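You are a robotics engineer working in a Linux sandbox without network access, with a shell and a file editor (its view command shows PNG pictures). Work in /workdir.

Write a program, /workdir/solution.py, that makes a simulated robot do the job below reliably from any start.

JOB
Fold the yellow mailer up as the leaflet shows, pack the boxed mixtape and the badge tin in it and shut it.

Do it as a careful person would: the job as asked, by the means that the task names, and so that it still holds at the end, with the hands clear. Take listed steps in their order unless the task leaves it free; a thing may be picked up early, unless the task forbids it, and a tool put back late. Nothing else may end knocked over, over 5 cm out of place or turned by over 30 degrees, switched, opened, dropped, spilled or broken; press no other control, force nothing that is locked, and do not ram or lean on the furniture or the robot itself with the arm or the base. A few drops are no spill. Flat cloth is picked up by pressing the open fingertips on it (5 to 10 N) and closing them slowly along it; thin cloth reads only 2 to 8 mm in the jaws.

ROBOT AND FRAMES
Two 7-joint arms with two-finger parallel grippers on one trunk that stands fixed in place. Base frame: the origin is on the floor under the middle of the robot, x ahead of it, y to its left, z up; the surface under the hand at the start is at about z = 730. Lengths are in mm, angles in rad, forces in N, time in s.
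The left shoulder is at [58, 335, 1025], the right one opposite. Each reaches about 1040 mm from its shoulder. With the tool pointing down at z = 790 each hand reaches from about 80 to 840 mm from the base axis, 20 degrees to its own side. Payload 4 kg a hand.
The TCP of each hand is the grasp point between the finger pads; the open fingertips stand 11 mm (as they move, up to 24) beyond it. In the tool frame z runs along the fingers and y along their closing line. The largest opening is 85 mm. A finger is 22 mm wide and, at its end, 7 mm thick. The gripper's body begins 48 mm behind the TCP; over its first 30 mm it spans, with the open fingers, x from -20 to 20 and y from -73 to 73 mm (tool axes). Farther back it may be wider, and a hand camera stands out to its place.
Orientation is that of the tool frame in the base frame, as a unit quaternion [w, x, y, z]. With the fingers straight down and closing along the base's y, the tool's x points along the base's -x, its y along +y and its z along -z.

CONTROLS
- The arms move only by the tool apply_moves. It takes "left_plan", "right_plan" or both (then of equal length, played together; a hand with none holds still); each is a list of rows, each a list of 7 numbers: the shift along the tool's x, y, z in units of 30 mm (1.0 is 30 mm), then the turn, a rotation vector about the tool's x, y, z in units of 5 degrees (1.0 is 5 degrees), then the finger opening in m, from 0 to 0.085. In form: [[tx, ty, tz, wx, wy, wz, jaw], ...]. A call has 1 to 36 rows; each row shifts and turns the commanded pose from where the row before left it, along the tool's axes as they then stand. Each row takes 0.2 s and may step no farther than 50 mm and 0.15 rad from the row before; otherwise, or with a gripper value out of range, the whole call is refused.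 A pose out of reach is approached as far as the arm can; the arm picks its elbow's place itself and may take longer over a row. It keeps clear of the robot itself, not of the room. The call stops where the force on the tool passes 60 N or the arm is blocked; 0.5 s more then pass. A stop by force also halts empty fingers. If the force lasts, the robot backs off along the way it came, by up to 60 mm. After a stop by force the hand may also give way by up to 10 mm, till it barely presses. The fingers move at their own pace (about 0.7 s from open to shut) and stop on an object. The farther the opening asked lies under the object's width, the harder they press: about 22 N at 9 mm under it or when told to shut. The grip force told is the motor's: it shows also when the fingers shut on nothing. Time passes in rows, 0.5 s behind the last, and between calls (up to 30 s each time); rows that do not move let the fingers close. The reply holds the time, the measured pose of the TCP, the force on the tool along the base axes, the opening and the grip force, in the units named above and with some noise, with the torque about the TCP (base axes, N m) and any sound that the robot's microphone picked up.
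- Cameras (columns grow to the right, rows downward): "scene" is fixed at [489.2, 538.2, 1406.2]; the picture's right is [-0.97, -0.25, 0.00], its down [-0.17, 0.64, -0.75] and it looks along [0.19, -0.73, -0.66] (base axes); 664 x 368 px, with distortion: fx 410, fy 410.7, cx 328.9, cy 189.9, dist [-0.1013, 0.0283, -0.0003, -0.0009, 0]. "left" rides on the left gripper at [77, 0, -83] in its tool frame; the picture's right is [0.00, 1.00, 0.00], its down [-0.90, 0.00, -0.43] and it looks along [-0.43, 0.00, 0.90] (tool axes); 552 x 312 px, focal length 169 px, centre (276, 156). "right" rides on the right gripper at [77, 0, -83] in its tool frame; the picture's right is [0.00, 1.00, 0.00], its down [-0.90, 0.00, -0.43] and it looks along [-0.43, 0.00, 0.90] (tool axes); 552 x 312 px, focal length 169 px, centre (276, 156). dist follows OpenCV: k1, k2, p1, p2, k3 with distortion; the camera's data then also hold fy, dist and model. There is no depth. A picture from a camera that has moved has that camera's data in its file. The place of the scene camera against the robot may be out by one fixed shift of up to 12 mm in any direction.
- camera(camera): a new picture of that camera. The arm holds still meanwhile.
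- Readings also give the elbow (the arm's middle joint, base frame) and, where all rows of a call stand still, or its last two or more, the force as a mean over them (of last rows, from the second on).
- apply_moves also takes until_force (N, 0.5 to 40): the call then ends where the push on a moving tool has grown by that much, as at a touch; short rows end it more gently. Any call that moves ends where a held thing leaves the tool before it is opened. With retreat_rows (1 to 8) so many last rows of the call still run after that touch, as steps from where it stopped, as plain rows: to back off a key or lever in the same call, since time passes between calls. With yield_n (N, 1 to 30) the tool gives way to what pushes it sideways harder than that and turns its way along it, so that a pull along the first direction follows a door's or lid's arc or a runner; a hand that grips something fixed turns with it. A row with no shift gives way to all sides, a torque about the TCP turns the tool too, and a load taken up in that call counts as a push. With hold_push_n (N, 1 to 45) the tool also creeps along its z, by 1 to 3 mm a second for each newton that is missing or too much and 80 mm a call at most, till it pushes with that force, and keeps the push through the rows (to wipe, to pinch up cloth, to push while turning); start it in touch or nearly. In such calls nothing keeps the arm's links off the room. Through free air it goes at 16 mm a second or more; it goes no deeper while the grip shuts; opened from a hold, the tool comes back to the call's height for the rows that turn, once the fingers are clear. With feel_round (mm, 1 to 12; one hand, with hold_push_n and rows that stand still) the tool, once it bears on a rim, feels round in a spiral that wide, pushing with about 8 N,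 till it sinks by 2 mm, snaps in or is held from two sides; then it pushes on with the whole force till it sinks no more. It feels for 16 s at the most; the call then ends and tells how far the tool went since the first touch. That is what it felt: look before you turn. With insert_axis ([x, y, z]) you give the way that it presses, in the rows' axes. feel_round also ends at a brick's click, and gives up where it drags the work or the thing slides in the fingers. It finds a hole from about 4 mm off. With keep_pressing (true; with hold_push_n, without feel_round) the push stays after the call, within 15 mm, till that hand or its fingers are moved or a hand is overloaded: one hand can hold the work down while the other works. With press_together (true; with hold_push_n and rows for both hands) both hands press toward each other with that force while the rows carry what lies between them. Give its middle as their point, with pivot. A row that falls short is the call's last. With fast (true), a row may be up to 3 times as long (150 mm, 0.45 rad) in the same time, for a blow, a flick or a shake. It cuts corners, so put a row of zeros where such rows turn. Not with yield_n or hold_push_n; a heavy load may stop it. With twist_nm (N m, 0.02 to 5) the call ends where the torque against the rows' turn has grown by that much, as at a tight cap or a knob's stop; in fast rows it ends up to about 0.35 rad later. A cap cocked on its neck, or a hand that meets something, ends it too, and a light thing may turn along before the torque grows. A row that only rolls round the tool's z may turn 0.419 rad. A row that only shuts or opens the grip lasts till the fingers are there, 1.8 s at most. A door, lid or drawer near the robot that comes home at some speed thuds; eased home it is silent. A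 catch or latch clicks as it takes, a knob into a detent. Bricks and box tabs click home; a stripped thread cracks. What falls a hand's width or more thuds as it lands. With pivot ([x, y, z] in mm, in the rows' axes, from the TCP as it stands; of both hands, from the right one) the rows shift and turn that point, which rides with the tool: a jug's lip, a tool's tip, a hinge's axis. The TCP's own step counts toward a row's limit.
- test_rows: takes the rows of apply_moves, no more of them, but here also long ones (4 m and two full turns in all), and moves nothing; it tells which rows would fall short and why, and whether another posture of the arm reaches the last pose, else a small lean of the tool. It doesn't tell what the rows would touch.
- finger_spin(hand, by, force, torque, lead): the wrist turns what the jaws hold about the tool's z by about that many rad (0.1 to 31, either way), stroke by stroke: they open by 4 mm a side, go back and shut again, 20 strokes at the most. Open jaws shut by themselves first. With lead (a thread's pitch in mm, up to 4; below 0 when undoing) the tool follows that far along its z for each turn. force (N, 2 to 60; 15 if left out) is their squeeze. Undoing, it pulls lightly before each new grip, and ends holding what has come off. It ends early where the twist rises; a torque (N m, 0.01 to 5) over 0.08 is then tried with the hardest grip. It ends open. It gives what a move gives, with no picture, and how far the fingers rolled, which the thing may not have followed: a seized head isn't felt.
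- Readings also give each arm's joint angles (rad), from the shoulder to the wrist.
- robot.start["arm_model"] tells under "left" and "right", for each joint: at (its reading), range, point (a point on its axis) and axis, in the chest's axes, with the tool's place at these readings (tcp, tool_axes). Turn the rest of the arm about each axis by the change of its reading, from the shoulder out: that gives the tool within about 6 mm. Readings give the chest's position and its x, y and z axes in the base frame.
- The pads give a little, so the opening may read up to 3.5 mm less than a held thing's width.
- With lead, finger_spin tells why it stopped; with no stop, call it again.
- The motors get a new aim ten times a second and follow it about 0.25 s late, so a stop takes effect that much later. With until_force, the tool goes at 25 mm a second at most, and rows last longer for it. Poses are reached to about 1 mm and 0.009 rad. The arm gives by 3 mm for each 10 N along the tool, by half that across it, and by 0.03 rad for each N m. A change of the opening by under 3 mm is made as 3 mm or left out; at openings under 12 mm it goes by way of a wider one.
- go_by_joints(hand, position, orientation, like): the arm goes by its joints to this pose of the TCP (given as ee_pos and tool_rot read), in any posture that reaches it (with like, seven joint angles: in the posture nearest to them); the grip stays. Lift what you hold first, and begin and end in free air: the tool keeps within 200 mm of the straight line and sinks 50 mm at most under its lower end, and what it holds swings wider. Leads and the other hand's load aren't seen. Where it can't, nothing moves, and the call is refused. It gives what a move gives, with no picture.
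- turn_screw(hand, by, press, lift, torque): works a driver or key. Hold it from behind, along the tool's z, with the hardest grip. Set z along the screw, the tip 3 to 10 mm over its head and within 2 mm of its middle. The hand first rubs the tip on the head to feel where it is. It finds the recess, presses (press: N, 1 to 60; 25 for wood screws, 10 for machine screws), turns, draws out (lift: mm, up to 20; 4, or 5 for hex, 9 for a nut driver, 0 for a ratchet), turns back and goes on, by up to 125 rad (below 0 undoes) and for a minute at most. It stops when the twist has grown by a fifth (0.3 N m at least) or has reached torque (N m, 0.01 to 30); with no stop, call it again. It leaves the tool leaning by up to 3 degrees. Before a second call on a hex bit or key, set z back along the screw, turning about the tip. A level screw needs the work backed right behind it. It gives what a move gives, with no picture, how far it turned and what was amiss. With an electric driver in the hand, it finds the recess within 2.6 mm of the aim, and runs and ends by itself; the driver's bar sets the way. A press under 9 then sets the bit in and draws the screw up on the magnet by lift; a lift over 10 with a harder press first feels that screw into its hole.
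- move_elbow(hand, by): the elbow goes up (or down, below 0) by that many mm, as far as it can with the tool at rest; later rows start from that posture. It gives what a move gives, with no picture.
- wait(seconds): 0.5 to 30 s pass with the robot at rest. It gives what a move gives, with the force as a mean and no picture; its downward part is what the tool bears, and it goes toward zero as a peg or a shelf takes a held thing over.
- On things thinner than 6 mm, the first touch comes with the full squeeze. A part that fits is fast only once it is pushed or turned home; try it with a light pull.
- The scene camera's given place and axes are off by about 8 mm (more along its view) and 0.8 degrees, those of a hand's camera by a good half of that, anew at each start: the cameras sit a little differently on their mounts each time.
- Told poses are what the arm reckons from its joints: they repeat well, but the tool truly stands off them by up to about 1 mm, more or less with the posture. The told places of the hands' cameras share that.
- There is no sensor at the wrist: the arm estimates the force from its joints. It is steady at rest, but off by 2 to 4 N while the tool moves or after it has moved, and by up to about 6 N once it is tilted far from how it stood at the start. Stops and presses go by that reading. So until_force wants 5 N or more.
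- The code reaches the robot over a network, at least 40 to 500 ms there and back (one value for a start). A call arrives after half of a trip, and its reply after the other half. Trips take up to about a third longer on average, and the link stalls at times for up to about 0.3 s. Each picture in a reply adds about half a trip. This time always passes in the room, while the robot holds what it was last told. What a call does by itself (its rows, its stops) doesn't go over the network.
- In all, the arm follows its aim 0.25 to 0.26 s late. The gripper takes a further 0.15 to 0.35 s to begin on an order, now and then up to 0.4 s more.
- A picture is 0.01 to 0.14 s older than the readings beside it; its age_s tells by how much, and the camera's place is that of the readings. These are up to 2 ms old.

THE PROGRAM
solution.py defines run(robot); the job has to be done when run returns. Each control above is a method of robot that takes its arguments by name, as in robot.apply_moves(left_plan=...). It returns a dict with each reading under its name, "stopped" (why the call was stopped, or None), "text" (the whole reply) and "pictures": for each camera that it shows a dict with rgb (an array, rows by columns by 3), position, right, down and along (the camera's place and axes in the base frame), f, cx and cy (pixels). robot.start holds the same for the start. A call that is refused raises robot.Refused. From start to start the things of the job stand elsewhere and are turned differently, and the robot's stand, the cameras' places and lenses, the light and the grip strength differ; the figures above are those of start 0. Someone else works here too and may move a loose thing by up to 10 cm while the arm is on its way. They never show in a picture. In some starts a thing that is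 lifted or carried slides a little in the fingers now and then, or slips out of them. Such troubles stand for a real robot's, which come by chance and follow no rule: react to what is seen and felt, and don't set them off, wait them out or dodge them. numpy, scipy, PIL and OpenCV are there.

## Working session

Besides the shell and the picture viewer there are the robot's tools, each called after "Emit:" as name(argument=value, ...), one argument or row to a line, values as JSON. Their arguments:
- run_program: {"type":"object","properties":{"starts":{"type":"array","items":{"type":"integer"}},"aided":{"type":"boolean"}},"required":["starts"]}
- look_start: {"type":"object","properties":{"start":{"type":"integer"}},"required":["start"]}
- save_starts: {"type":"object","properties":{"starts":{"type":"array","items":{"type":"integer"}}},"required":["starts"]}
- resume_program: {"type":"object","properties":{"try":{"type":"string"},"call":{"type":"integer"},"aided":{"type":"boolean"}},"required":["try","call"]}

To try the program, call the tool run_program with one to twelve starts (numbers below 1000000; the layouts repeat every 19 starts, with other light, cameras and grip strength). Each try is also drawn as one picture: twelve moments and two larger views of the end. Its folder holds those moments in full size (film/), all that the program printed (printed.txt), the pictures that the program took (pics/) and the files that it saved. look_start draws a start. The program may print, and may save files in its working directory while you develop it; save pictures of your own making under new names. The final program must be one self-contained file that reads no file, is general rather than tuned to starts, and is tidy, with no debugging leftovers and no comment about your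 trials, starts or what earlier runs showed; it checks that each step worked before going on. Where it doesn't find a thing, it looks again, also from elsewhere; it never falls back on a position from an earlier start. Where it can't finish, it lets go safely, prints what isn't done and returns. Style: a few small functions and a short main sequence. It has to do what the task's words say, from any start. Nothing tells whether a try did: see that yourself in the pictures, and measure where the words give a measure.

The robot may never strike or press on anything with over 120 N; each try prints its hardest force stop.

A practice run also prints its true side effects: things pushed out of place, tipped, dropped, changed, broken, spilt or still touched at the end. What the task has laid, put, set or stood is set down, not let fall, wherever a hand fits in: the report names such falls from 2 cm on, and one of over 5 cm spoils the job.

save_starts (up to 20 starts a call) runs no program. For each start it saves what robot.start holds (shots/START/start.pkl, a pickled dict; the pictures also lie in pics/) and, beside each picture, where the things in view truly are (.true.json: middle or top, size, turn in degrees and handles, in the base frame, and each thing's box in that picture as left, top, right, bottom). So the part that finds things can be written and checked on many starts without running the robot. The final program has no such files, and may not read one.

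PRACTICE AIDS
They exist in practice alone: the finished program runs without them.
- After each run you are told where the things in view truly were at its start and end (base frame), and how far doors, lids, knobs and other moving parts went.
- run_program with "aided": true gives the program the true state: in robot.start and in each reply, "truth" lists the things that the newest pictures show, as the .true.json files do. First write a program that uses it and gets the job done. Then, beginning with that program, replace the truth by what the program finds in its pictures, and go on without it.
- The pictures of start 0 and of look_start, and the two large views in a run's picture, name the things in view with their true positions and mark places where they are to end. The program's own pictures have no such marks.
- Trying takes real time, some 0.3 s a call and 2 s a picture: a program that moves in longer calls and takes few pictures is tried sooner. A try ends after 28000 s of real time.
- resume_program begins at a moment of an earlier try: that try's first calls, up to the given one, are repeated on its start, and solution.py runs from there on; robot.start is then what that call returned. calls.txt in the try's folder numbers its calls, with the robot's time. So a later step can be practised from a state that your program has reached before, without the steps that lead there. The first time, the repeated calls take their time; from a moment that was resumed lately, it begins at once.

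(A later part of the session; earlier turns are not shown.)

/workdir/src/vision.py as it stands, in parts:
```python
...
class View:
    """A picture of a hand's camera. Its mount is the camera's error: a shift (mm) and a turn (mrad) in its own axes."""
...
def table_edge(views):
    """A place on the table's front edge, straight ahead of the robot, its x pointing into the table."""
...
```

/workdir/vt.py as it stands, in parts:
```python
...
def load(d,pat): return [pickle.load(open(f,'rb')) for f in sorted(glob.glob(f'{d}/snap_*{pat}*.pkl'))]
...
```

Emit:
run_program(
  starts=[18,14],
  aided=true,
)

```text
start 18: the program crashed; ended at 112 s after 51 calls; force stops 0; side effects: tape mailer on the floor; green bench is still touched; picture: runs/041_start18/film.png
truly, at the start (base frame, mm): yellow mailer middle [628.0, 31.0, 731.0], turned -92.0 degrees; boxed mixtape middle [604.0, 289.0, 764.0], turned -55.0 degrees; yellow mailer inside top [632.0, 31.0, 733.0], turned -92.0 degrees; badge tin middle [822.0, -286.0, 740.0], turned -93.0 degrees; yellow mailer left front ear middle [557.0, 157.0, 731.0], turned to -0.0 degrees (shut 90.0, open 0.0); yellow mailer left wall top middle [634.0, 187.0, 731.0], turned to 0.0 degrees (shut 90.0, open 0.0); yellow mailer left inner wall middle [635.0, 214.0, 731.0], turned to 0.0 degrees (shut 90.0, open 0.0); yellow mailer left outer wall middle [633.0, 159.0, 731.0], turned to 0.0 degrees (shut 90.0, open 0.0); yellow mailer front wall middle [551.0, 34.0, 731.0], turned to 0.0 degrees (shut 90.0, open 0.0); yellow mailer left back ear middle [708.0, 151.0, 731.0], turned to 0.0 degrees (shut 90.0, open 0.0); yellow mailer back wall middle [705.0, 28.0, 731.0], turned to -0.0 degrees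 (shut 90.0, open 0.0); yellow mailer left lid wing middle [786.0, 135.0, 731.0], turned to 0.0 degrees (shut 90.0, open 0.0); yellow mailer right front ear middle [548.0, -88.0, 731.0], turned to -0.0 degrees (shut 90.0, open 0.0)
truly, at the end (base frame, mm): yellow mailer middle [420.0, 65.0, 21.0], turned -113.0 degrees; boxed mixtape middle [673.0, 388.0, 738.0], turned -93.0 degrees; yellow mailer inside top [416.0, 66.0, 20.0], turned -113.0 degrees; badge tin middle [822.0, -286.0, 740.0], turned -93.0 degrees
truly, parts that move: yellow mailer left front ear turns from 90 (shut) to 0 (open) degrees: -0 at the start, -0 to -0 on the way, 0 at the end; yellow mailer left wall top turns from 90 (shut) to 0 (open) degrees: 0 at the start, 0 to 0.1 on the way, 0 at the end; yellow mailer left inner wall turns from 90 (shut) to 0 (open) degrees: 0 at the start, 0 to 0 on the way, 0 at the end; yellow mailer left outer wall turns from 90 (shut) to 0 (open) degrees: 0 at the start, 0 to 1 on the way, 0.9 at the end; yellow mailer front wall turns from 90 (shut) to 0 (open) degrees: 0 at the start, -0.6 to 0 on the way, -0.6 at the end; yellow mailer left back ear turns from 90 (shut) to 0 (open) degrees: 0 at the start, 0 to 6.7 on the way, 1 at the end; yellow mailer back wall turns from 90 (shut) to 0 (open) degrees: -0 at the start, -0.9 to 10.2 on the way, 0.4 at the end; yellow mailer left lid wing turns from 90 (shut) to 0 (open) degrees: 0 at the start, 0 to 14.5 on the way, 7.7 at the end
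[[-0.379, 0.342, -1.056, 1.682, 0.579, 1.051, 2.121], [-0.394, 0.353, -1.086, 1.677, 0.593, 1.063, 2.11]]
[[-0.735, 0.899, -0.888, 1.199, -0.129, 1.333, 1.676], [-0.745, 0.911, -0.913, 1.201, -0.112, 1.33, 1.658]]
11 29s gripped l e[0.7 0.3 0.8] F[0.4 0.9 0.6] r e[0.7 -0.2 -0.5] F[1.2 -1.2 1.4]
0 16.9
15 35s leaning l e[1.4 -0.2 1.2] F[-3.0 -1.8 -1.6] r e[0.7 -0.2 -0.6] F[1.4 -0.5 1.6]  [628.0, 31.0, 731.0] -92.0 
27 54s slid [508.7  -0.7] 0.2  [-0.2 -0.5  2.4]
29 56s slid [508.7  -0.7] 0.2  [-1.7  0.5 -2.3]
40 82s back [484.  -15.6] 2.9 LBe=1 Lwing=8 Router=1 [-38.9 -10.6   7.4]
  note 42 [('heard', 'thud')]
50 109s front [420.  65.] -23.0  [-7.5  7.5 31.8]
  note 51 [('right hand out of reach, approached as far as the arm can', 'row 8 (row 8: joint 4 at its end (1 is at the shoulder); short by 35.0 mm and 0.14 rad)')]
Traceback (most recent call last):
  File "solution.py", line 761, in run
    steps(a,M)
    ~~~~~^^^^^
  File "solution.py", line 765, in steps
    fold_ears(a,M,-1); M=look(a,M,-1,'ears')
    ~~~~~~~~~^^^^^^^^
  File "solution.py", line 527, in fold_ears
    arms.move({side: [spot(72, -42, 30), spot(72, -42), spot(42, -42)] + sweep + [sweep[-1]] * 5})
    ~~~~~~~~~^^^^^^^^^^^^^^^^^^^^^^^^^^^^^^^^^^^^^^^^^^^^^^^^^^^^^^^^^^^^^^^^^^^^^^^^^^^^^^^^^^^^^
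  File "solution.py", line 146, in move
    raise Trouble(why)
<run_path>.Trouble: right hand out of reach, approached as far as the arm can: row 8 (row 8: joint 4 at its end (1 is at the shoulder); short by 35.0 mm and 0.14 rad)

start 14: the program ran to its end; ended at 391 s after 180 calls; force stops 0; side effects: none; picture: runs/041_start14/film.png
truly, at the start (base frame, mm): yellow mailer middle [592.0, -153.0, 731.0], turned -106.0 degrees; boxed mixtape middle [754.0, 142.0, 764.0], turned -115.0 degrees; yellow mailer inside top [596.0, -154.0, 733.0], turned -106.0 degrees; badge tin middle [696.0, -424.0, 740.0], turned -87.0 degrees; yellow mailer right inner wall middle [542.0, -329.0, 731.0], turned to 0.0 degrees (shut 90.0, open 0.0); yellow mailer right wall top middle [550.0, -303.0, 731.0], turned to 0.0 degrees (shut 90.0, open 0.0); yellow mailer right outer wall middle [557.0, -276.0, 731.0], turned to 0.0 degrees (shut 90.0, open 0.0); yellow mailer right front ear middle [486.0, -250.0, 731.0], turned to -0.0 degrees (shut 90.0, open 0.0); yellow mailer right back ear middle [631.0, -292.0, 731.0], turned to 0.0 degrees (shut 90.0, open 0.0); yellow mailer left front ear middle [553.0, -15.0, 731.0], turned to -0.0 degrees (shut 90.0, open 0.0); yellow mailer left inner wall middle [642.0, 23.0, 731.0], turned to 0.0 degrees (shut 90.0, open 0.0); yellow mailer right lid wing middle [710.0, -300.0, 731.0], turned to 0.0 degrees (shut 90.0, open 0.0); yellow mailer left wall top middle [635.0, -3.0, 731.0], turned to 0.0 degrees (shut 90.0, open 0.0); yellow mailer front wall middle [518.0, -132.0, 731.0], turned to 0.0 degrees (shut 90.0, open 0.0); yellow mailer left outer wall middle [627.0, -30.0, 731.0], turned to 0.0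 degrees (shut 90.0, open 0.0); yellow mailer back wall middle [666.0, -174.0, 731.0], turned to -0.0 degrees (shut 90.0, open 0.0)
truly, at the end (base frame, mm): yellow mailer middle [560.0, -9.0, 731.0], turned -92.0 degrees; boxed mixtape middle [705.0, 387.0, 738.0], turned -88.0 degrees; yellow mailer right wall top middle [556.0, -109.0, 780.0], turned to 92.8 degrees (shut 90.0, open 0.0); yellow mailer left wall top middle [564.0, 91.0, 780.0], turned to 91.8 degrees (shut 90.0, open 0.0); yellow mailer right outer wall middle [556.0, -113.0, 756.0], turned to 89.4 degrees (shut 90.0, open 0.0); yellow mailer right inner wall middle [556.0, -106.0, 756.0], turned to 86.3 degrees (shut 90.0, open 0.0); yellow mailer left outer wall middle [564.0, 94.0, 756.0], turned to 89.4 degrees (shut 90.0, open 0.0); yellow mailer left lid wing middle [563.0, 82.0, 762.0], turned to 90.9 degrees (shut 90.0, open 0.0); yellow mailer left inner wall middle [563.0, 87.0, 756.0], turned to 87.3 degrees (shut 90.0, open 0.0); yellow mailer lid middle [560.0, -9.0, 779.0], turned to 90.2 degrees (shut 90.0, open 0.0); yellow mailer tuck flap middle [510.0, -8.0, 756.0], turned to 89.3 degrees (shut 90.0, open 0.0); yellow mailer front wall middle [507.0, -7.0, 756.0], turned to 89.0 degrees (shut 90.0, open 0.0); yellow mailer back wall middle [612.0, -11.0, 756.0], turned to 91.4 degrees (shut 90.0, open 0.0)
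truly, parts that move: yellow mailer right inner wall turns from 90 (shut) to 0 (open) degrees: 0 at the start, 0 to 110.1 on the way, 86.3 at the end; yellow mailer right wall top turns from 90 (shut) to 0 (open) degrees: 0 at the start, -0.1 to 94 on the way, 92.8 at the end; yellow mailer right outer wall turns from 90 (shut) to 0 (open) degrees: 0 at the start, 0 to 90.6 on the way, 89.4 at the end; yellow mailer right front ear turns from 90 (shut) to 0 (open) degrees: -0 at the start, -67.9 to 164.2 on the way, 89.4 at the end; yellow mailer right back ear turns from 90 (shut) to 0 (open) degrees: 0 at the start, -47.6 to 162.6 on the way, 89.5 at the end; yellow mailer left front ear turns from 90 (shut) to 0 (open) degrees: -0 at the start, -67.9 to 166.3 on the way, 89.4 at the end; yellow mailer left inner wall turns from 90 (shut) to 0 (open) degrees: 0 at the start, 0 to 110.1 on the way, 87.3 at the end; yellow mailer right lid wing turns from 90 (shut) to 0 (open) degrees: 0 at the start, 0 to 172 on the way, 102.8 at the end
86 Rwing=1 Router=89 Rwall top=93 [ 1.6 -0.6  0.2]
[(array([126.5, 401.3,   8. ]), -88.0, 180), (array([  4.2, -46.8,  13. ]), -89.0, 0)]
143 318s lid gripped l e[-0.3 -0.5 -0.7] F[1.7 0.3 -0.5] r e[-0.5 -0.2 -0.5] F[-0.3 -0.7 -0.6] back=89 front=89 LBe=89 Linner=87 Lwing=-2 Louter=89 Lwall top=92 RBe=89 Rwing=1 Rwall top=93 [557.0, -7.0, 731.0] -93.0 
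2.8
146 324s wing over l e[-0.1 1.0 -0.6] F[2.2 1.2 -1.4] r e[0.2 -1.6 -0.5] F[0.2 -3.5 0.3] back=90 front=90 LBe=89 Linner=87 Lwing=165 Louter=89 Lwall top=92 RBe=89 Rwing=1 Rwall top=93 [559.0, -9.0, 731.0] -93.0 
8.8
150 333s wing [558.3  -7. ] -3.0 LBe=89 Linner=87 Lwing=91 Louter=89 Lwall top=92 RBe=89 Rinner=86 Rwing=1 Router=89 Rwall top=93 [1.4 0.3 0.5]
153 338s lid gripped l e[-0.2 -0.6 -0.5] F[0.2 1.8 2.1] r e[1.3 0.2 -1.1] F[1.5 1.3 0.3] back=90 front=90 LBe=89 Lwing=91 Lwall top=92 RBe=89 Rinner=86 Rwing=1 Router=89 Rwall top=93 [559.0, -7.0, 731.0] -93.0 
2.8
156 346s wing over l e[-0.6 -0.1 -0.4] F[-0.5 3.2 1.4] r e[0.2 -1.1 -0.8] F[1.5 -0.1 -1.3] back=90 front=90 Lwing=91 Lwall top=92 RBe=89 RFe=89 Rinner=86 Rwing=172 Router=89 Rwall top=93 [559.0, -6.0, 732.0] -93.0 
6.0
160 355s tuck rest l e[-0.8 -0.4 -1.0] F[1.6 0.9 1.4] r e[0.0 0.2 -0.9] F[0.4 -0.5 -2.0] back=90 front=90 Lwing=91 Lwall top=92 RBe=89 RFe=89 Rinner=86 Rwing=172 Router=89 Rwall top=93 tuck flap=71 [558.0, -5.0, 732.0] -94.0 
163 359s tuck [561.4   1.4] -1.9 back=90 Lwing=91 Louter=89 Lwall top=92 RBe=89 RFe=89 Rinner=86 Rwing=103 Router=89 Rwall top=93 tuck flap=71 [ 2.9  1.  -1.9]
165 362s tuck [561.3   1.3] -1.9 LBe=89 Linner=87 Lwing=91 Louter=89 Lwall top=92 RFe=89 Rinner=86 Rwing=103 Router=89 Rwall top=93 tuck flap=71 [ 2.1 -0.6 -1.3]
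171 378s tuck in l e[-2.1 -0.6 4.3] F[-2.3 1.7 8.7] r e[0.2 0.1 -0.1] F[2.0 0.8 35.3] back=90 front=90 Lwing=91 Lwall top=92 lid=67 RBe=90 RFe=90 Rinner=86 Rwing=103 Router=90 Rwall top=93 tuck flap=117 [561.0, 2.0, 731.0] -92.0 
174 382s lid down l e[0.1 0.3 0.8] F[2.7 2.7 4.8] r e[0.0 0.0 0.0] F[1.9 0.4 35.2] back=92 front=89 Lwing=91 Lwall top=92 lid=90 RBe=90 RFe=90 Rinner=86 Rwing=103 Router=90 Rwall top=93 tuck flap=89 [561.0, 2.0, 731.0] -92.0 
178 387s shut [559.8  -9.2] -2.2 back=91 front=89 Louter=89 Lwall top=92 lid=90 RBe=90 RFe=89 Rinner=86 Rwing=103 Router=89 Rwall top=93 tuck flap=89 [ 1.4  1.3 -2.2]
180 390s shut [560.   -9.3] -2.2 LBe=90 Linner=87 Lwing=91 Louter=89 Lwall top=92 lid=90 RBe=90 RFe=89 Rinner=86 Rwing=103 Router=89 Rwall top=93 tuck flap=89 [ 2.3 -1.7 -1.3]
```

```bash
cd /workdir; cut -c1-230 runs/041_start14/printed.txt | head -42
```

```text
[[-0.382, 0.349, -1.065, 1.676, 0.583, 1.061, 2.122], [-0.372, 0.346, -1.051, 1.677, 0.578, 1.058, 2.126]]
[[-0.742, 0.909, -0.897, 1.204, -0.129, 1.332, 1.67], [-0.742, 0.906, -0.902, 1.203, -0.12, 1.33, 1.662]]
11 31s gripped l e[-1.3 1.4 -2.5] F[0.4 0.2 -0.1] r e[0.5 0.2 0.1] F[0.8 1.2 0.1]
6 17.2
15 37s leaning l e[-1.4 1.6 -1.2] F[0.8 0.3 2.3] r e[0.4 0.3 0.3] F[2.4 1.4 -1.0]  [592.0, -153.0, 731.0] -106.0 
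27 59s slid [511.   0.] 0.0 RBe=1 [ 1.3  0.5 -1. ]
29 61s slid [511.   0.] 0.0 RBe=1 [ 1.2  0.  -1.1]
40 88s back [504.8  -2. ] -3.3 back=87 LBe=-21 Lwing=8 lid=1 tuck flap=-1 [-3.8 -4.9 24.1]
50 117s front [510.3  -5. ] -1.0 back=84 front=90 LBe=-21 LFe=-35 Lwing=7 lid=1 RBe=-23 tuck flap=-1 [-1.2  2.1 32.5]
56 135s ears [510.3  -5. ] -1.0 back=80 front=86 LBe=-21 LFe=-35 Lwing=7 lid=1 RBe=88 RFe=88 Rwing=1 [-1.2  2.  33. ]
60 149s straight [510.3  -5. ] -1.0 back=87 front=90 LBe=-21 LFe=-35 Lwing=-2 lid=1 RBe=88 Rwing=2 tuck flap=-1 [-0.1  1.2 32. ]
64 162s pinched l e[3.4 -2.1 0.0] F[0.7 1.1 31.7] r e[0.7 -0.7 3.6] F[-1.2 -2.1 9.5] back=87 front=90 LBe=-21 LFe=-35 RBe=90 RFe=90 Rinner=110 Rwing=2 Router=90 Rwall top=70 [511.0, -5.0, 731.0] -91.0 
9.2
  note 66 [('heard', 'click, click')]
67 166s pressed l e[3.5 -2.1 0.0] F[1.2 0.7 30.9] r e[0.9 2.1 15.7] F[-6.0 -3.4 31.4] back=87 front=90 LBe=-21 LFe=-35 RBe=90 RFe=90 Rinner=87 Rwing=2 Router=90 Rwall top=94 [511.0, -5.0, 731.0] -91.0 
[  1.  -96.8  51.7] ['click, click']
70 171s side [510.8  -5.3] -1.0 back=88 front=90 LBe=-21 LFe=-35 Lwing=-2 lid=1 RBe=89 Rinner=86 Rwing=2 [ 0.6  1.4 32.2]
76 185s swapped [510.6  -4. ] -0.9 back=88 front=90 Lwing=-2 lid=1 RBe=89 RFe=89 Rinner=86 Rwing=1 Router=89 Rwall top=93 tuck flap=-1 [-7.6 -5.2 30.6]
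82 203s ears [511.7  -3.2] -1.0 back=88 front=90 LBe=88 LFe=90 lid=-1 RBe=89 RFe=89 Rinner=86 Rwing=1 Router=89 Rwall top=93 tuck flap=-1 [-5.4 -4.2 29.5]
86 215s pinched l e[0.5 0.9 5.0] F[0.4 1.5 10.6] r e[1.8 1.9 0.0] F[-3.8 -3.3 28.8] back=88 front=90 LBe=90 LFe=90 Linner=110 Louter=90 Lwall top=70 RBe=89 RFe=89 Rinner=86 Router=89 Rwall top=93 [512.0, -2.0, 731.0] -91.0 
9.6
  note 88 [('heard', 'click, click')]
89 220s pressed l e[0.9 -1.5 15.7] F[-5.9 3.0 30.5] r e[2.0 2.0 0.0] F[-4.6 -3.9 29.9] back=89 LBe=90 LFe=90 Linner=87 Lwing=-2 Louter=90 Lwall top=94 RBe=89 RFe=89 Rinner=86 Router=89 Rwall top=93 [512.0, -2.0, 731.0] -91.0 
[ 1.  97.5 51.7] ['click, click', 'click, click']
93 227s side [511.9  -2.7] -1.1 front=90 Lwing=-2 Louter=89 Lwall top=93 lid=-1 RBe=89 RFe=89 Rinner=86 Rwing=1 Router=89 Rwall top=93 tuck flap=-1 [ 1.2 -1.4  1.2]
96 233s lid gripped l e[0.5 1.0 -0.2] F[0.5 1.0 0.6] r e[0.1 -0.4 -0.1] F[-1.0 -1.1 0.6] back=89 front=90 Lwing=-2 Lwall top=93 RBe=89 RFe=89 Rinner=86 Rwing=1 Router=89 Rwall top=93 [513.0, -3.0, 731.0] -91.0 
2.8
100 241s tray [558.1   0.3] 0.0 front=90 LFe=89 Lwing=-2 Louter=89 Lwall top=93 RBe=89 RFe=89 Rinner=86 Rwing=1 Router=89 Rwall top=93 [-0.4 -0.9  0. ]
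106 256s gripped l e[4.7 0.2 16.4] F[0.6 0.1 21.5] r e[0.1 0.2 0.0] F[0.9 -2.5 36.4]
0.0
109 260s over box l e[-0.3 -0.5 -0.4] F[-0.3 0.4 0.5] r e[-0.1 0.0 0.0] F[1.3 -1.0 36.8] back=89 front=90 Linner=86 Louter=89 Lwall top=93 RBe=90 RFe=90 Rinner=86 Rwing=1 Router=90 Rwall top=94 [558.0, 1.0, 731.0] -90.0 
111 263s in box l e[-0.4 -0.2 -0.6] F[-0.1 0.0 1.7] r e[-0.1 0.1 0.0] F[0.4 -1.4 37.4] back=89 front=90 LBe=89 Linner=86 Louter=89 Lwall top=93 RBe=90 RFe=90 Rinner=86 Rwing=1 Router=90 Rwall top=94 [558.0, 1.0, 731.0] -90.0 
113 266s let go l e[-0.6 -0.7 -0.7] F[2.1 -2.1 -0.5] r e[0.0 -0.3 -0.1] F[1.6 -1.3 38.0] back=85 front=87 LBe=89 Linner=87 Louter=89 Lwall top=92 RBe=90 RFe=90 Rinner=86 Rwing=1 Router=90 Rwall top=94 [558.0, 1.0, 733.0] -90.0 1
118 274s tape in [558.7 -18.3] -3.8 back=89 front=89 Lwing=-2 Lwall top=92 lid=-1 RBe=89 RFe=89 Rinner=86 Rwing=1 Router=89 Rwall top=93 [ 1.1  2.5 -2.4]
120 278s tape in [558.7 -18. ] -3.7 Linner=87 Lwing=-2 Louter=89 Lwall top=92 lid=-1 RBe=89 RFe=89 Rinner=86 Rwing=1 Router=89 Rwall top=93 [-0.2  0.5 -1.8]
126 292s gripped l e[0.3 -0.1 -0.1] F[-0.7 1.1 34.9] r e[-0.8 -0.3 0.3] F[1.0 0.1 0.9]
50.0
129 297s over box l e[0.4 -0.2 -0.1] F[-0.3 0.9 34.9] r e[0.6 0.3 0.2] F[0.2 -1.0 -0.1] LBe=90 Linner=87 Lwing=-2 Louter=90 Lwall top=92 lid=-1 RBe=89 RFe=89 Rinner=86 Rwing=1 Router=89 Rwall top=93 [559.0, -19.0, 731.0] -94.0 
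131 300s in box l e[0.4 -0.3 -0.1] F[-0.9 1.4 34.8] r e[0.3 0.6 1.4] F[1.0 0.9 1.3] back=89 front=89 LBe=90 Linner=87 Lwing=-2 Louter=90 Lwall top=92 RBe=89 RFe=89 Rinner=86 Router=89 Rwall top=93 [559.0, -19.0, 731.0] -94.0 
133 302s let go l e[0.5 -0.3 -0.1] F[-1.0 1.0 35.0] r e[-0.1 0.8 0.9] F[-1.5 1.1 1.1] back=89 front=89 LBe=90 Linner=87 Lwing=-2 Louter=90 Lwall top=92 RBe=89 RFe=89 Rinner=86 Router=89 Rwall top=93 [559.0, -19.0, 732.0] -94.0 
138 309s tin in [557.4  -7. ] -3.1 back=89 front=89 Lwing=-2 Lwall top=92 lid=-1 RBe=89 RFe=89 Rinner=86 Rwing=1 Router=89 Rwall top=93 [-0.6 -0.4  0.7]
140 312s tin in [557.3  -7. ] -3.0 LBe=89 Linner=87 Lwing=-2 Louter=89 Lwall top=92 lid=-1 RFe=89 Rinner=86 Rwing=1 Router=89 Rwall top=93 [ 1.6 -0.6  0.2]
```

View /workdir/runs/041_start18/film.png

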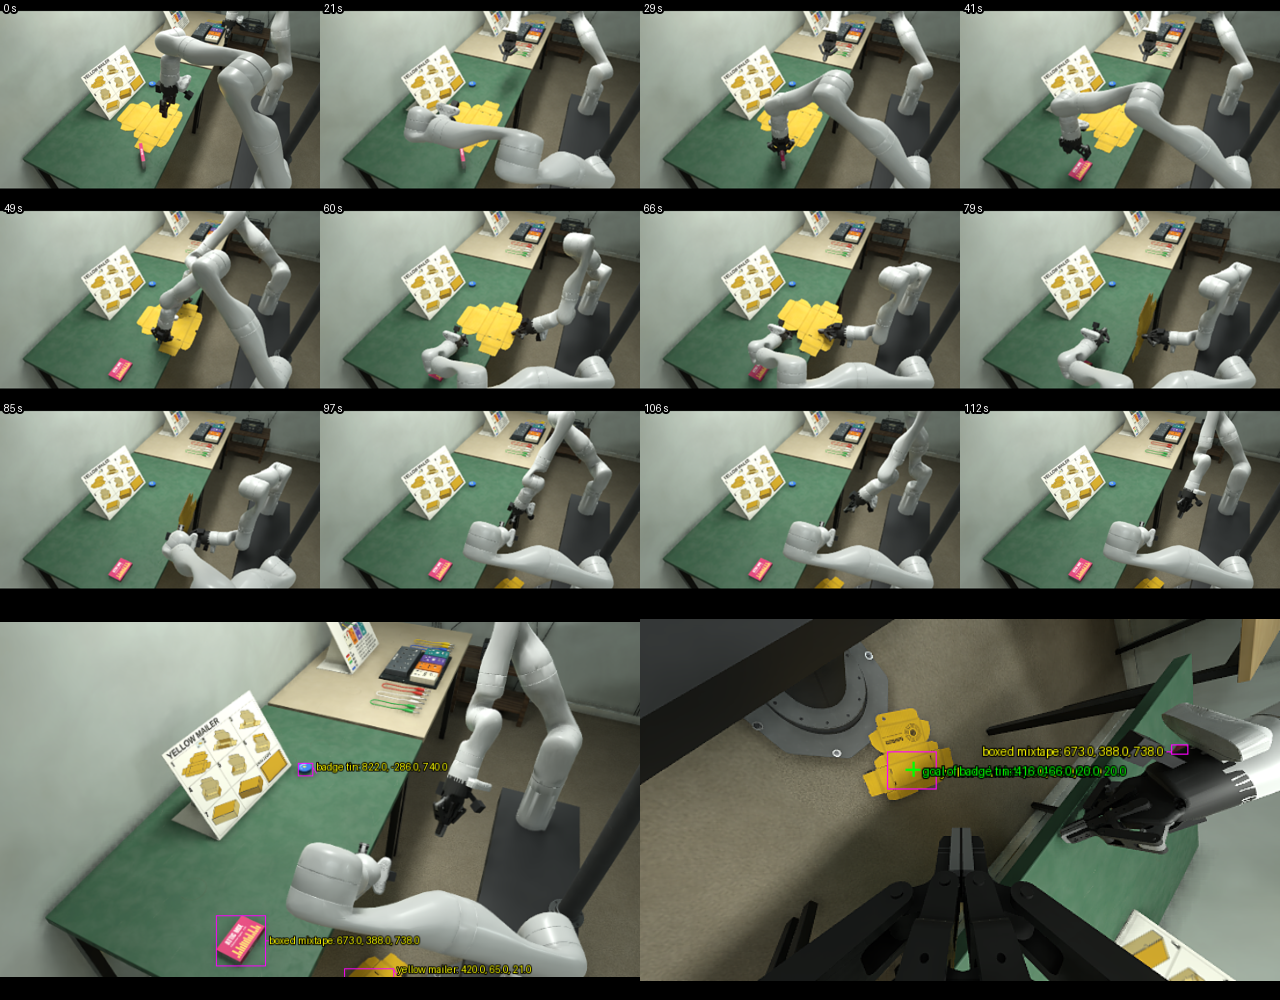

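```bash
cd /workdir; python3 vt.py runs/041_start{18,14}; python3 - <<'E'
from vt import *
for p in load('runs/041_start14',''):
    T={t['name']:t for t in p['truth']}
    if 'boxed mixtape' in T and p['tag'] in('laid','slid','over flat','tray','packed','back'): print(p['tag'],T['boxed mixtape']['centre'],T['boxed mixtape']['yaw'])
for s in range(19):
    out=[]
    st=pickle.load(open(f'shots/{s}/start.pkl','rb'))
    for h in('left','right'):
        E=table_edge([View(st['pictures'][h],np.zeros(6))]); out.append(None if E is None else (round(E.origin[0]),round(float(E.yaw),1)))
    print(s,out,end='; ')
E
sed -n 28,42p runs/041_start18/calls.txt | tr '\n' ';'
```

```text
runs/041_start18 [626.  24.   0.] [629.04  31.01  -2.08] [628.2   31.2   -2.19] [ 4.34 -0.4   2.86 -2.49 -1.15  0.45] [ 2.41 -3.52  7.73  3.47  0.77 -0.92] 0.9987061954753808 1.0409646034240723
edge [489.14   0.   730.  ] 0.10416608934680302 [np.float64(489.01766198844865), np.float64(489.35292243987897)]
[511.02  -0.5    0.39] [508.67  -0.67   0.24]
[511.33  -1.58   0.06] [508.67  -0.67   0.24]
runs/041_start14 [ 594. -152.  -15.] [ 592.99 -150.91  -15.69] [ 592.2  -153.    -15.76] [-0.94  1.08  1.93 -4.09 -6.13 -4.63] [ 1.52 -2.36  0.78  6.11 -0.63  1.7 ] 0.9985660390242237 1.000352382659912
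edge [487.66   0.   730.  ] 0.16369847649913347 [np.float64(487.3697509419056), np.float64(487.99026569243097)]
[512.15  -0.1    0.29] [511.   0.   0.]
[512.93   0.73   0.05] [511.   0.   0.]
laid [673.0, 393.0, 738.0] -88.0
slid [673.0, 393.0, 738.0] -88.0
slid [673.0, 393.0, 738.0] -88.0
back [673.0, 393.0, 738.0] -88.0
tray [673.0, 393.0, 738.0] -88.0
over flat [673.0, 393.0, 738.0] -88.0
packed [705.0, 387.0, 738.0] -88.0
over flat [705.0, 387.0, 738.0] -88.0
packed [705.0, 387.0, 738.0] -88.0
0 [(482, -0.4), (479, -0.6)]; 1 [(481, 0.1), (485, 0.3)]; 2 [(476, -0.2), (475, -0.3)]; 3 [(468, -0.0), (472, 0.3)]; 4 [(489, 0.4), (492, -0.3)]; 5 [(488, 0.1), (482, 0.3)]; 6 [(474, -0.3), (490, -0.1)]; 7 [(469, 0.0), (488, -0.5)]; 8 [(478, 0.9), (483, 0.0)]; 9 [(470, 0.1), (483, -0.7)]; 10 [(470, -0.6), (457, 0.8)]; 11 [(486, 0.2), (461, 0.7)]; 12 [(487, 0.6), (478, 0.5)]; 13 [(482, 0.4), (485, -0.3)]; 14 [(483, 0.3), (481, 0.0)]; 15 [(474, -0.3), (476, -0.2)]; 16 [(476, -0.5), (479, -0.1)]; 17 [(476, 0.2), (475, 0.1)]; 18 [(485, -0.0), (482, -0.3)]; 28 55.7 s apply_moves;29 56.0 s camera;30 60.0 s apply_moves;31 61.3 s apply_moves;32 62.4 s apply_moves;33 64.1 s apply_moves;34 65.8 s apply_moves;35 67.5 s apply_moves;36 71.5 s apply_moves;37 76.2 s wait;38 79.5 s apply_moves;39 82.0 s apply_moves;40 82.2 s camera;41 85.2 s apply_moves;42 86.9 s apply_moves;
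```

```bash
cd /workdir && ls && cat mk.sh && cat src/motion.py src/model.py
```

```text
col.py
e1.py
e2.py
e3.py
edge.py
fake.py
geo.py
kin.py
lib.py
mk.sh
mont.py
pics
rect.py
runs
shots
solution.py
src
start0
t1.py
t10.py
t2.py
t3.py
t4.py
t5.py
t6.py
t7.py
t8.py
t9.py
v
vr.py
vt.py
#!/bin/bash
cd /workdir; cat src/motion.py src/model.py src/vision.py src/dev.py src/fold.py src/pack.py "$@" > solution.py
import re

import cv2
import numpy as np
from scipy.spatial.transform import Rotation

HAND = {1: 'left', -1: 'right'}      # a side is +1 (left) or -1 (right) throughout
UP = np.array([0.0, 0.0, 1.0])
TABLE = 730.0


class Trouble(Exception):
    """A step that could not be done."""


# ---------------------------------------------------------------- poses

def turn(axis, degrees):
    axis = np.asarray(axis, float)
    return Rotation.from_rotvec(axis / np.linalg.norm(axis) * np.radians(degrees)).as_matrix()


def aim(ahead=0.0, left=0.0, spin=0.0):
    """Tool axes: fingers down, spun about the vertical, then leant to point ahead and to the left."""
    return turn([1, 0, 0], left) @ turn([0, 1, 0], -ahead) @ turn(UP, spin) @ np.diag([-1.0, 1.0, -1.0])


def pointing(tilt, heading, spin=0.0):
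    """Tool axes: fingers down and spun about the vertical, then tilted to point toward this heading."""
    return turn([*polar(1.0, heading - 90), 0.0], tilt) @ aim(spin=spin)


def polar(radius, degrees):
    return radius * np.array([np.cos(np.radians(degrees)), np.sin(np.radians(degrees))])


def finger_reach(jaw):
    """How far the fingertips stand beyond the TCP at this opening."""
    return np.sqrt(57.5 ** 2 - (jaw / 2 - 5.5) ** 2) - 33.0


def row(start, end):
    """The row of apply_moves that leads from one goal (TCP position, tool axes, opening) to the next."""
    shift, spin = (end[0] - start[0]) @ start[1], Rotation.from_matrix(start[1].T @ end[1]).as_rotvec()
    return [float(v) for v in (*shift / 30, *np.degrees(spin) / 5, end[2] / 1000)]


class Place:
    """A frame lying on the table: x ahead, y to the left, z up from the table top."""

    def __init__(self, x, y, z, yaw=0.0):
        self.origin, self.yaw, self.axes = np.array([x, y, z], float), yaw, turn(UP, yaw)

    def world(self, points):
        return np.asarray(points, float) @ self.axes.T + self.origin

    def local(self, points):
        return (np.asarray(points, float) - self.origin) @ self.axes

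    def tip(self, point, axes, jaw=0.0, offset=(0.0, 0.0)):
        """The goal that puts the middle of the fingertips (or a spot beside it) at this point."""
        axes = self.axes @ axes
        return self.world(point) - axes @ [*offset, finger_reach(jaw)], axes, jaw

    def touch(self, point, normal, axes):
        """The goal that sets the shut fingertips' nearest corner on a face with this outward normal."""
        return self.tip(point, axes, 0.0, -np.clip(4 * np.asarray(normal) @ axes[:, :2], -1, 1) * (11, 7))


# ---------------------------------------------------------------- arms

class Arms:
    """Moves the hands through goals (TCP position, tool axes, opening in mm) in the base frame."""

    def __init__(self, robot):
        self.robot, self.state = robot, dict(robot.start)
        self.goal = {s: (*self.pose(s), min(self.width(s), 85.0)) for s in HAND}
        self.sounds = []

    def pose(self, side):
        w, x, y, z = self.state[HAND[side] + '_tool_rot']
        return np.array(self.state[HAND[side] + '_ee_pos'], float), Rotation.from_quat([x, y, z, w]).as_matrix()

    def width(self, side):
        return max(float(self.state[HAND[side] + '_grip_width']), 0.0)

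    def force(self, side):
        return np.array(self.state[HAND[side] + '_force'], float)

    def tips(self, side):
        position, axes = self.pose(side)
        return position + axes[:, 2] * finger_reach(self.width(side))

    def settle(self, side):
        """Take the measured pose for the commanded one."""
        self.goal[side] = (*self.pose(side), self.goal[side][2])

    def shifted(self, side, by, jaw=None):
        position, axes, now = self.goal[side]
        return position + by, axes, now if jaw is None else jaw

    def call(self, control, **options):
        reply = getattr(self.robot, control)(**options)
        self.state.update(reply)
        self.sounds += [str(v) for k, v in reply.items() if 'sound' in k or 'heard' in k]
        return reply

    def steps(self, paths, step):
        """Cut paths ({side: goals}, played together) into a list of {side: goal}, each one row from the last."""
        steps = [{s: self.goal[s] for s in paths}]
        for i in range(max(map(len, paths.values()))):
            legs = {}
            for s, path in paths.items():
                (p, axes, _), (q, to_axes, jaw) = steps[-1][s], path[min(i, len(path) - 1)]
                legs[s] = p, axes, q - p, Rotation.from_matrix(axes.T @ to_axes).as_rotvec(), jaw
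            n = int(np.ceil(max(max(np.linalg.norm(d) / step, np.linalg.norm(w) / 0.145, 0.5)
                                for _, _, d, w, _ in legs.values())))
            steps += [{s: (p + d * k / n, axes @ Rotation.from_rotvec(w * k / n).as_matrix(), jaw)
                       for s, (p, axes, d, w, jaw) in legs.items()} for k in range(1, n + 1)]
        return steps[1:]

    def move(self, paths, step=48.0, carrying=False, **options):
        """Play paths together. False if ended by a touch that was asked for, or by losing what is carried."""
        steps = self.steps(paths, step)
        while steps:
            part, plans = steps[:36], {}
            for s in paths:
                goals = [self.goal[s]] + [each[s] for each in part]
                plans[HAND[s] + '_plan'] = [row(a, b) for a, b in zip(goals, goals[1:])]
            reply = self.call('apply_moves', **plans, **options)
            why = reply['stopped'] or ''.join(f'{k}: {v}' for k, v in reply.items() if 'as far as the arm can' in k)
            if not why:
                self.goal.update(part[-1])
                steps = steps[36:]
                continue
            done = min(int((re.findall(r'row (\d+)', why) or [1])[0]), len(part))
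            self.goal.update(part[done - 1])
            for s in HAND:
                self.settle(s)
            if 'left the tool' in why and not carrying:      # only a flap that sprang out of the fingers
                rest = steps[done:]
                steps = self.steps({s: [each[s] for each in rest] for s in paths}, step) if rest else []
            elif 'left the tool' in why or 'as much as was asked' in why:
                return False
            else:
                raise Trouble(why)
        return True

    def travel(self, paths):
        """A move that ends in free air, where the commanded pose can be squared with the measured one."""
        self.move(paths)
        for s in paths:
            if np.linalg.norm(self.pose(s)[0] - self.goal[s][0]) > 2.0:
                self.settle(s)

    def press(self, side, newtons):
        """Come down on what lies just under the hand, and stay pressed on it."""
        if self.move({side: [self.shifted(side, -22 * UP)]}, step=5, until_force=6):
            raise Trouble('nothing under the hand to hold')
        down = [float(v) for v in -self.goal[side][1][2]]
        self.move({side: [self.goal[side]] * 5}, hold_push_n=newtons, keep_pressing=True, insert_axis=down)
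        self.settle(side)

    def look(self, camera):
        return self.call('camera', camera=camera)['pictures'][camera]


# ---------------------------------------------------------------- the mailer

def mirrored(half):
    return half + [(x, -y) for x, y in half[::-1]]


def mailer_panels():
    """Name: (parent, a point on the crease, the way out from the crease, outline), all as the blank lies flat.

    The blank's frame has its origin in the middle of the floor, x toward the lid and y to the left."""
    corner = [(226 + 20 * np.sin(a), 67 + 20 * np.cos(a)) for a in np.radians([0, 22, 45, 68, 90])]
    ear = [(55.5, 100), (55.5, 147), (83.5, 147), (98, 122), (100, 100)]
    wing = [(104, 92), (107, 103), (115, 114), (128, 123), (147, 130.5), (183, 130.5), (197, 92)]
    panels = {
        'floor': (None, (0, 0), (1, 0), mirrored([(-52.5, 103.2), (52.5, 103.2)])),
        'front': ('floor', (-52.5, 0), (-1, 0), mirrored([(-101.5, 100), (-52.5, 100)])),
        'back': ('floor', (52.5, 0), (1, 0), mirrored([(52.5, 100), (101.5, 100)])),
        'lid': ('back', (101.5, 0), (1, 0), mirrored([(101.5, 92), (204.5, 92)])),
        'tuck': ('lid', (204.5, 0), (1, 0), mirrored([(204.5, 87)] + corner)),
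    }
    for s in HAND:
        def strip(near, far, half):
            return [(-half, near), (-half, far), (half, far), (half, near)]
        for name, parent, crease, outline in (
                ('outer', 'floor', 103.2, strip(103.2, 152.3, 50)),
                ('top', ('outer', s), 152.3, strip(152.3, 159.2, 50)),
                ('inner', ('top', s), 159.2, strip(159.2, 205.5, 49)),
                ('front ear', 'front', 100, [(-x, y) for x, y in ear]),
                ('back ear', 'back', 100, ear),
                ('wing', 'lid', 92, wing)):
            panels[name, s] = (parent, (0, s * crease), (0, s), [(x, s * y) for x, y in outline])
    return panels


PANELS = mailer_panels()
CARD = 3.0
TAPE, TIN = (69.0, 109.0, 17.0), (50.0, 50.0, 21.0)      # lying flat: across, long, high


def panel_frames(folds):
    """For each panel, the turn and shift that take it from the flat blank to where these folds (degrees) put it."""
    frames = {None: (np.eye(3), np.zeros(3))}
    for name, (parent, crease, out, _) in PANELS.items():
        axes, shift = frames[parent]
        fold, pivot = turn([out[1], -out[0], 0], folds.get(name, 0.0)), np.array([*crease, CARD / 2])
        frames[name] = axes @ fold, shift + axes @ (pivot - fold @ pivot)
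    return frames


def prism(outline, height):
    return np.array([(x, y, z) for z in (0, height) for x, y in outline], float)


def mailer_solids(place, folds):
    frames = panel_frames(folds)
    return [place.world(prism(panel[3], CARD) @ frames[name][0].T + frames[name][1]) for name, panel in PANELS.items()]


def mixtape_solids(place, standing):
    """The four pink faces of its sleeve; its length lies along the place's y."""
    across, high = (TAPE[2], TAPE[0]) if standing else (TAPE[0], TAPE[2])
    ring, end = [(-across / 2, 0), (-across / 2, high), (across / 2, high), (across / 2, 0)], TAPE[1] / 2
    return [place.world([(x, end, z), (x, -end, z), (u, -end, w), (u, end, w)])
            for (x, z), (u, w) in zip(ring, ring[1:] + ring[:1])]


def tin_solids(place):
    return [place.world(prism([polar(TIN[0] / 2, a) for a in range(0, 360, 24)], TIN[2]))]
```

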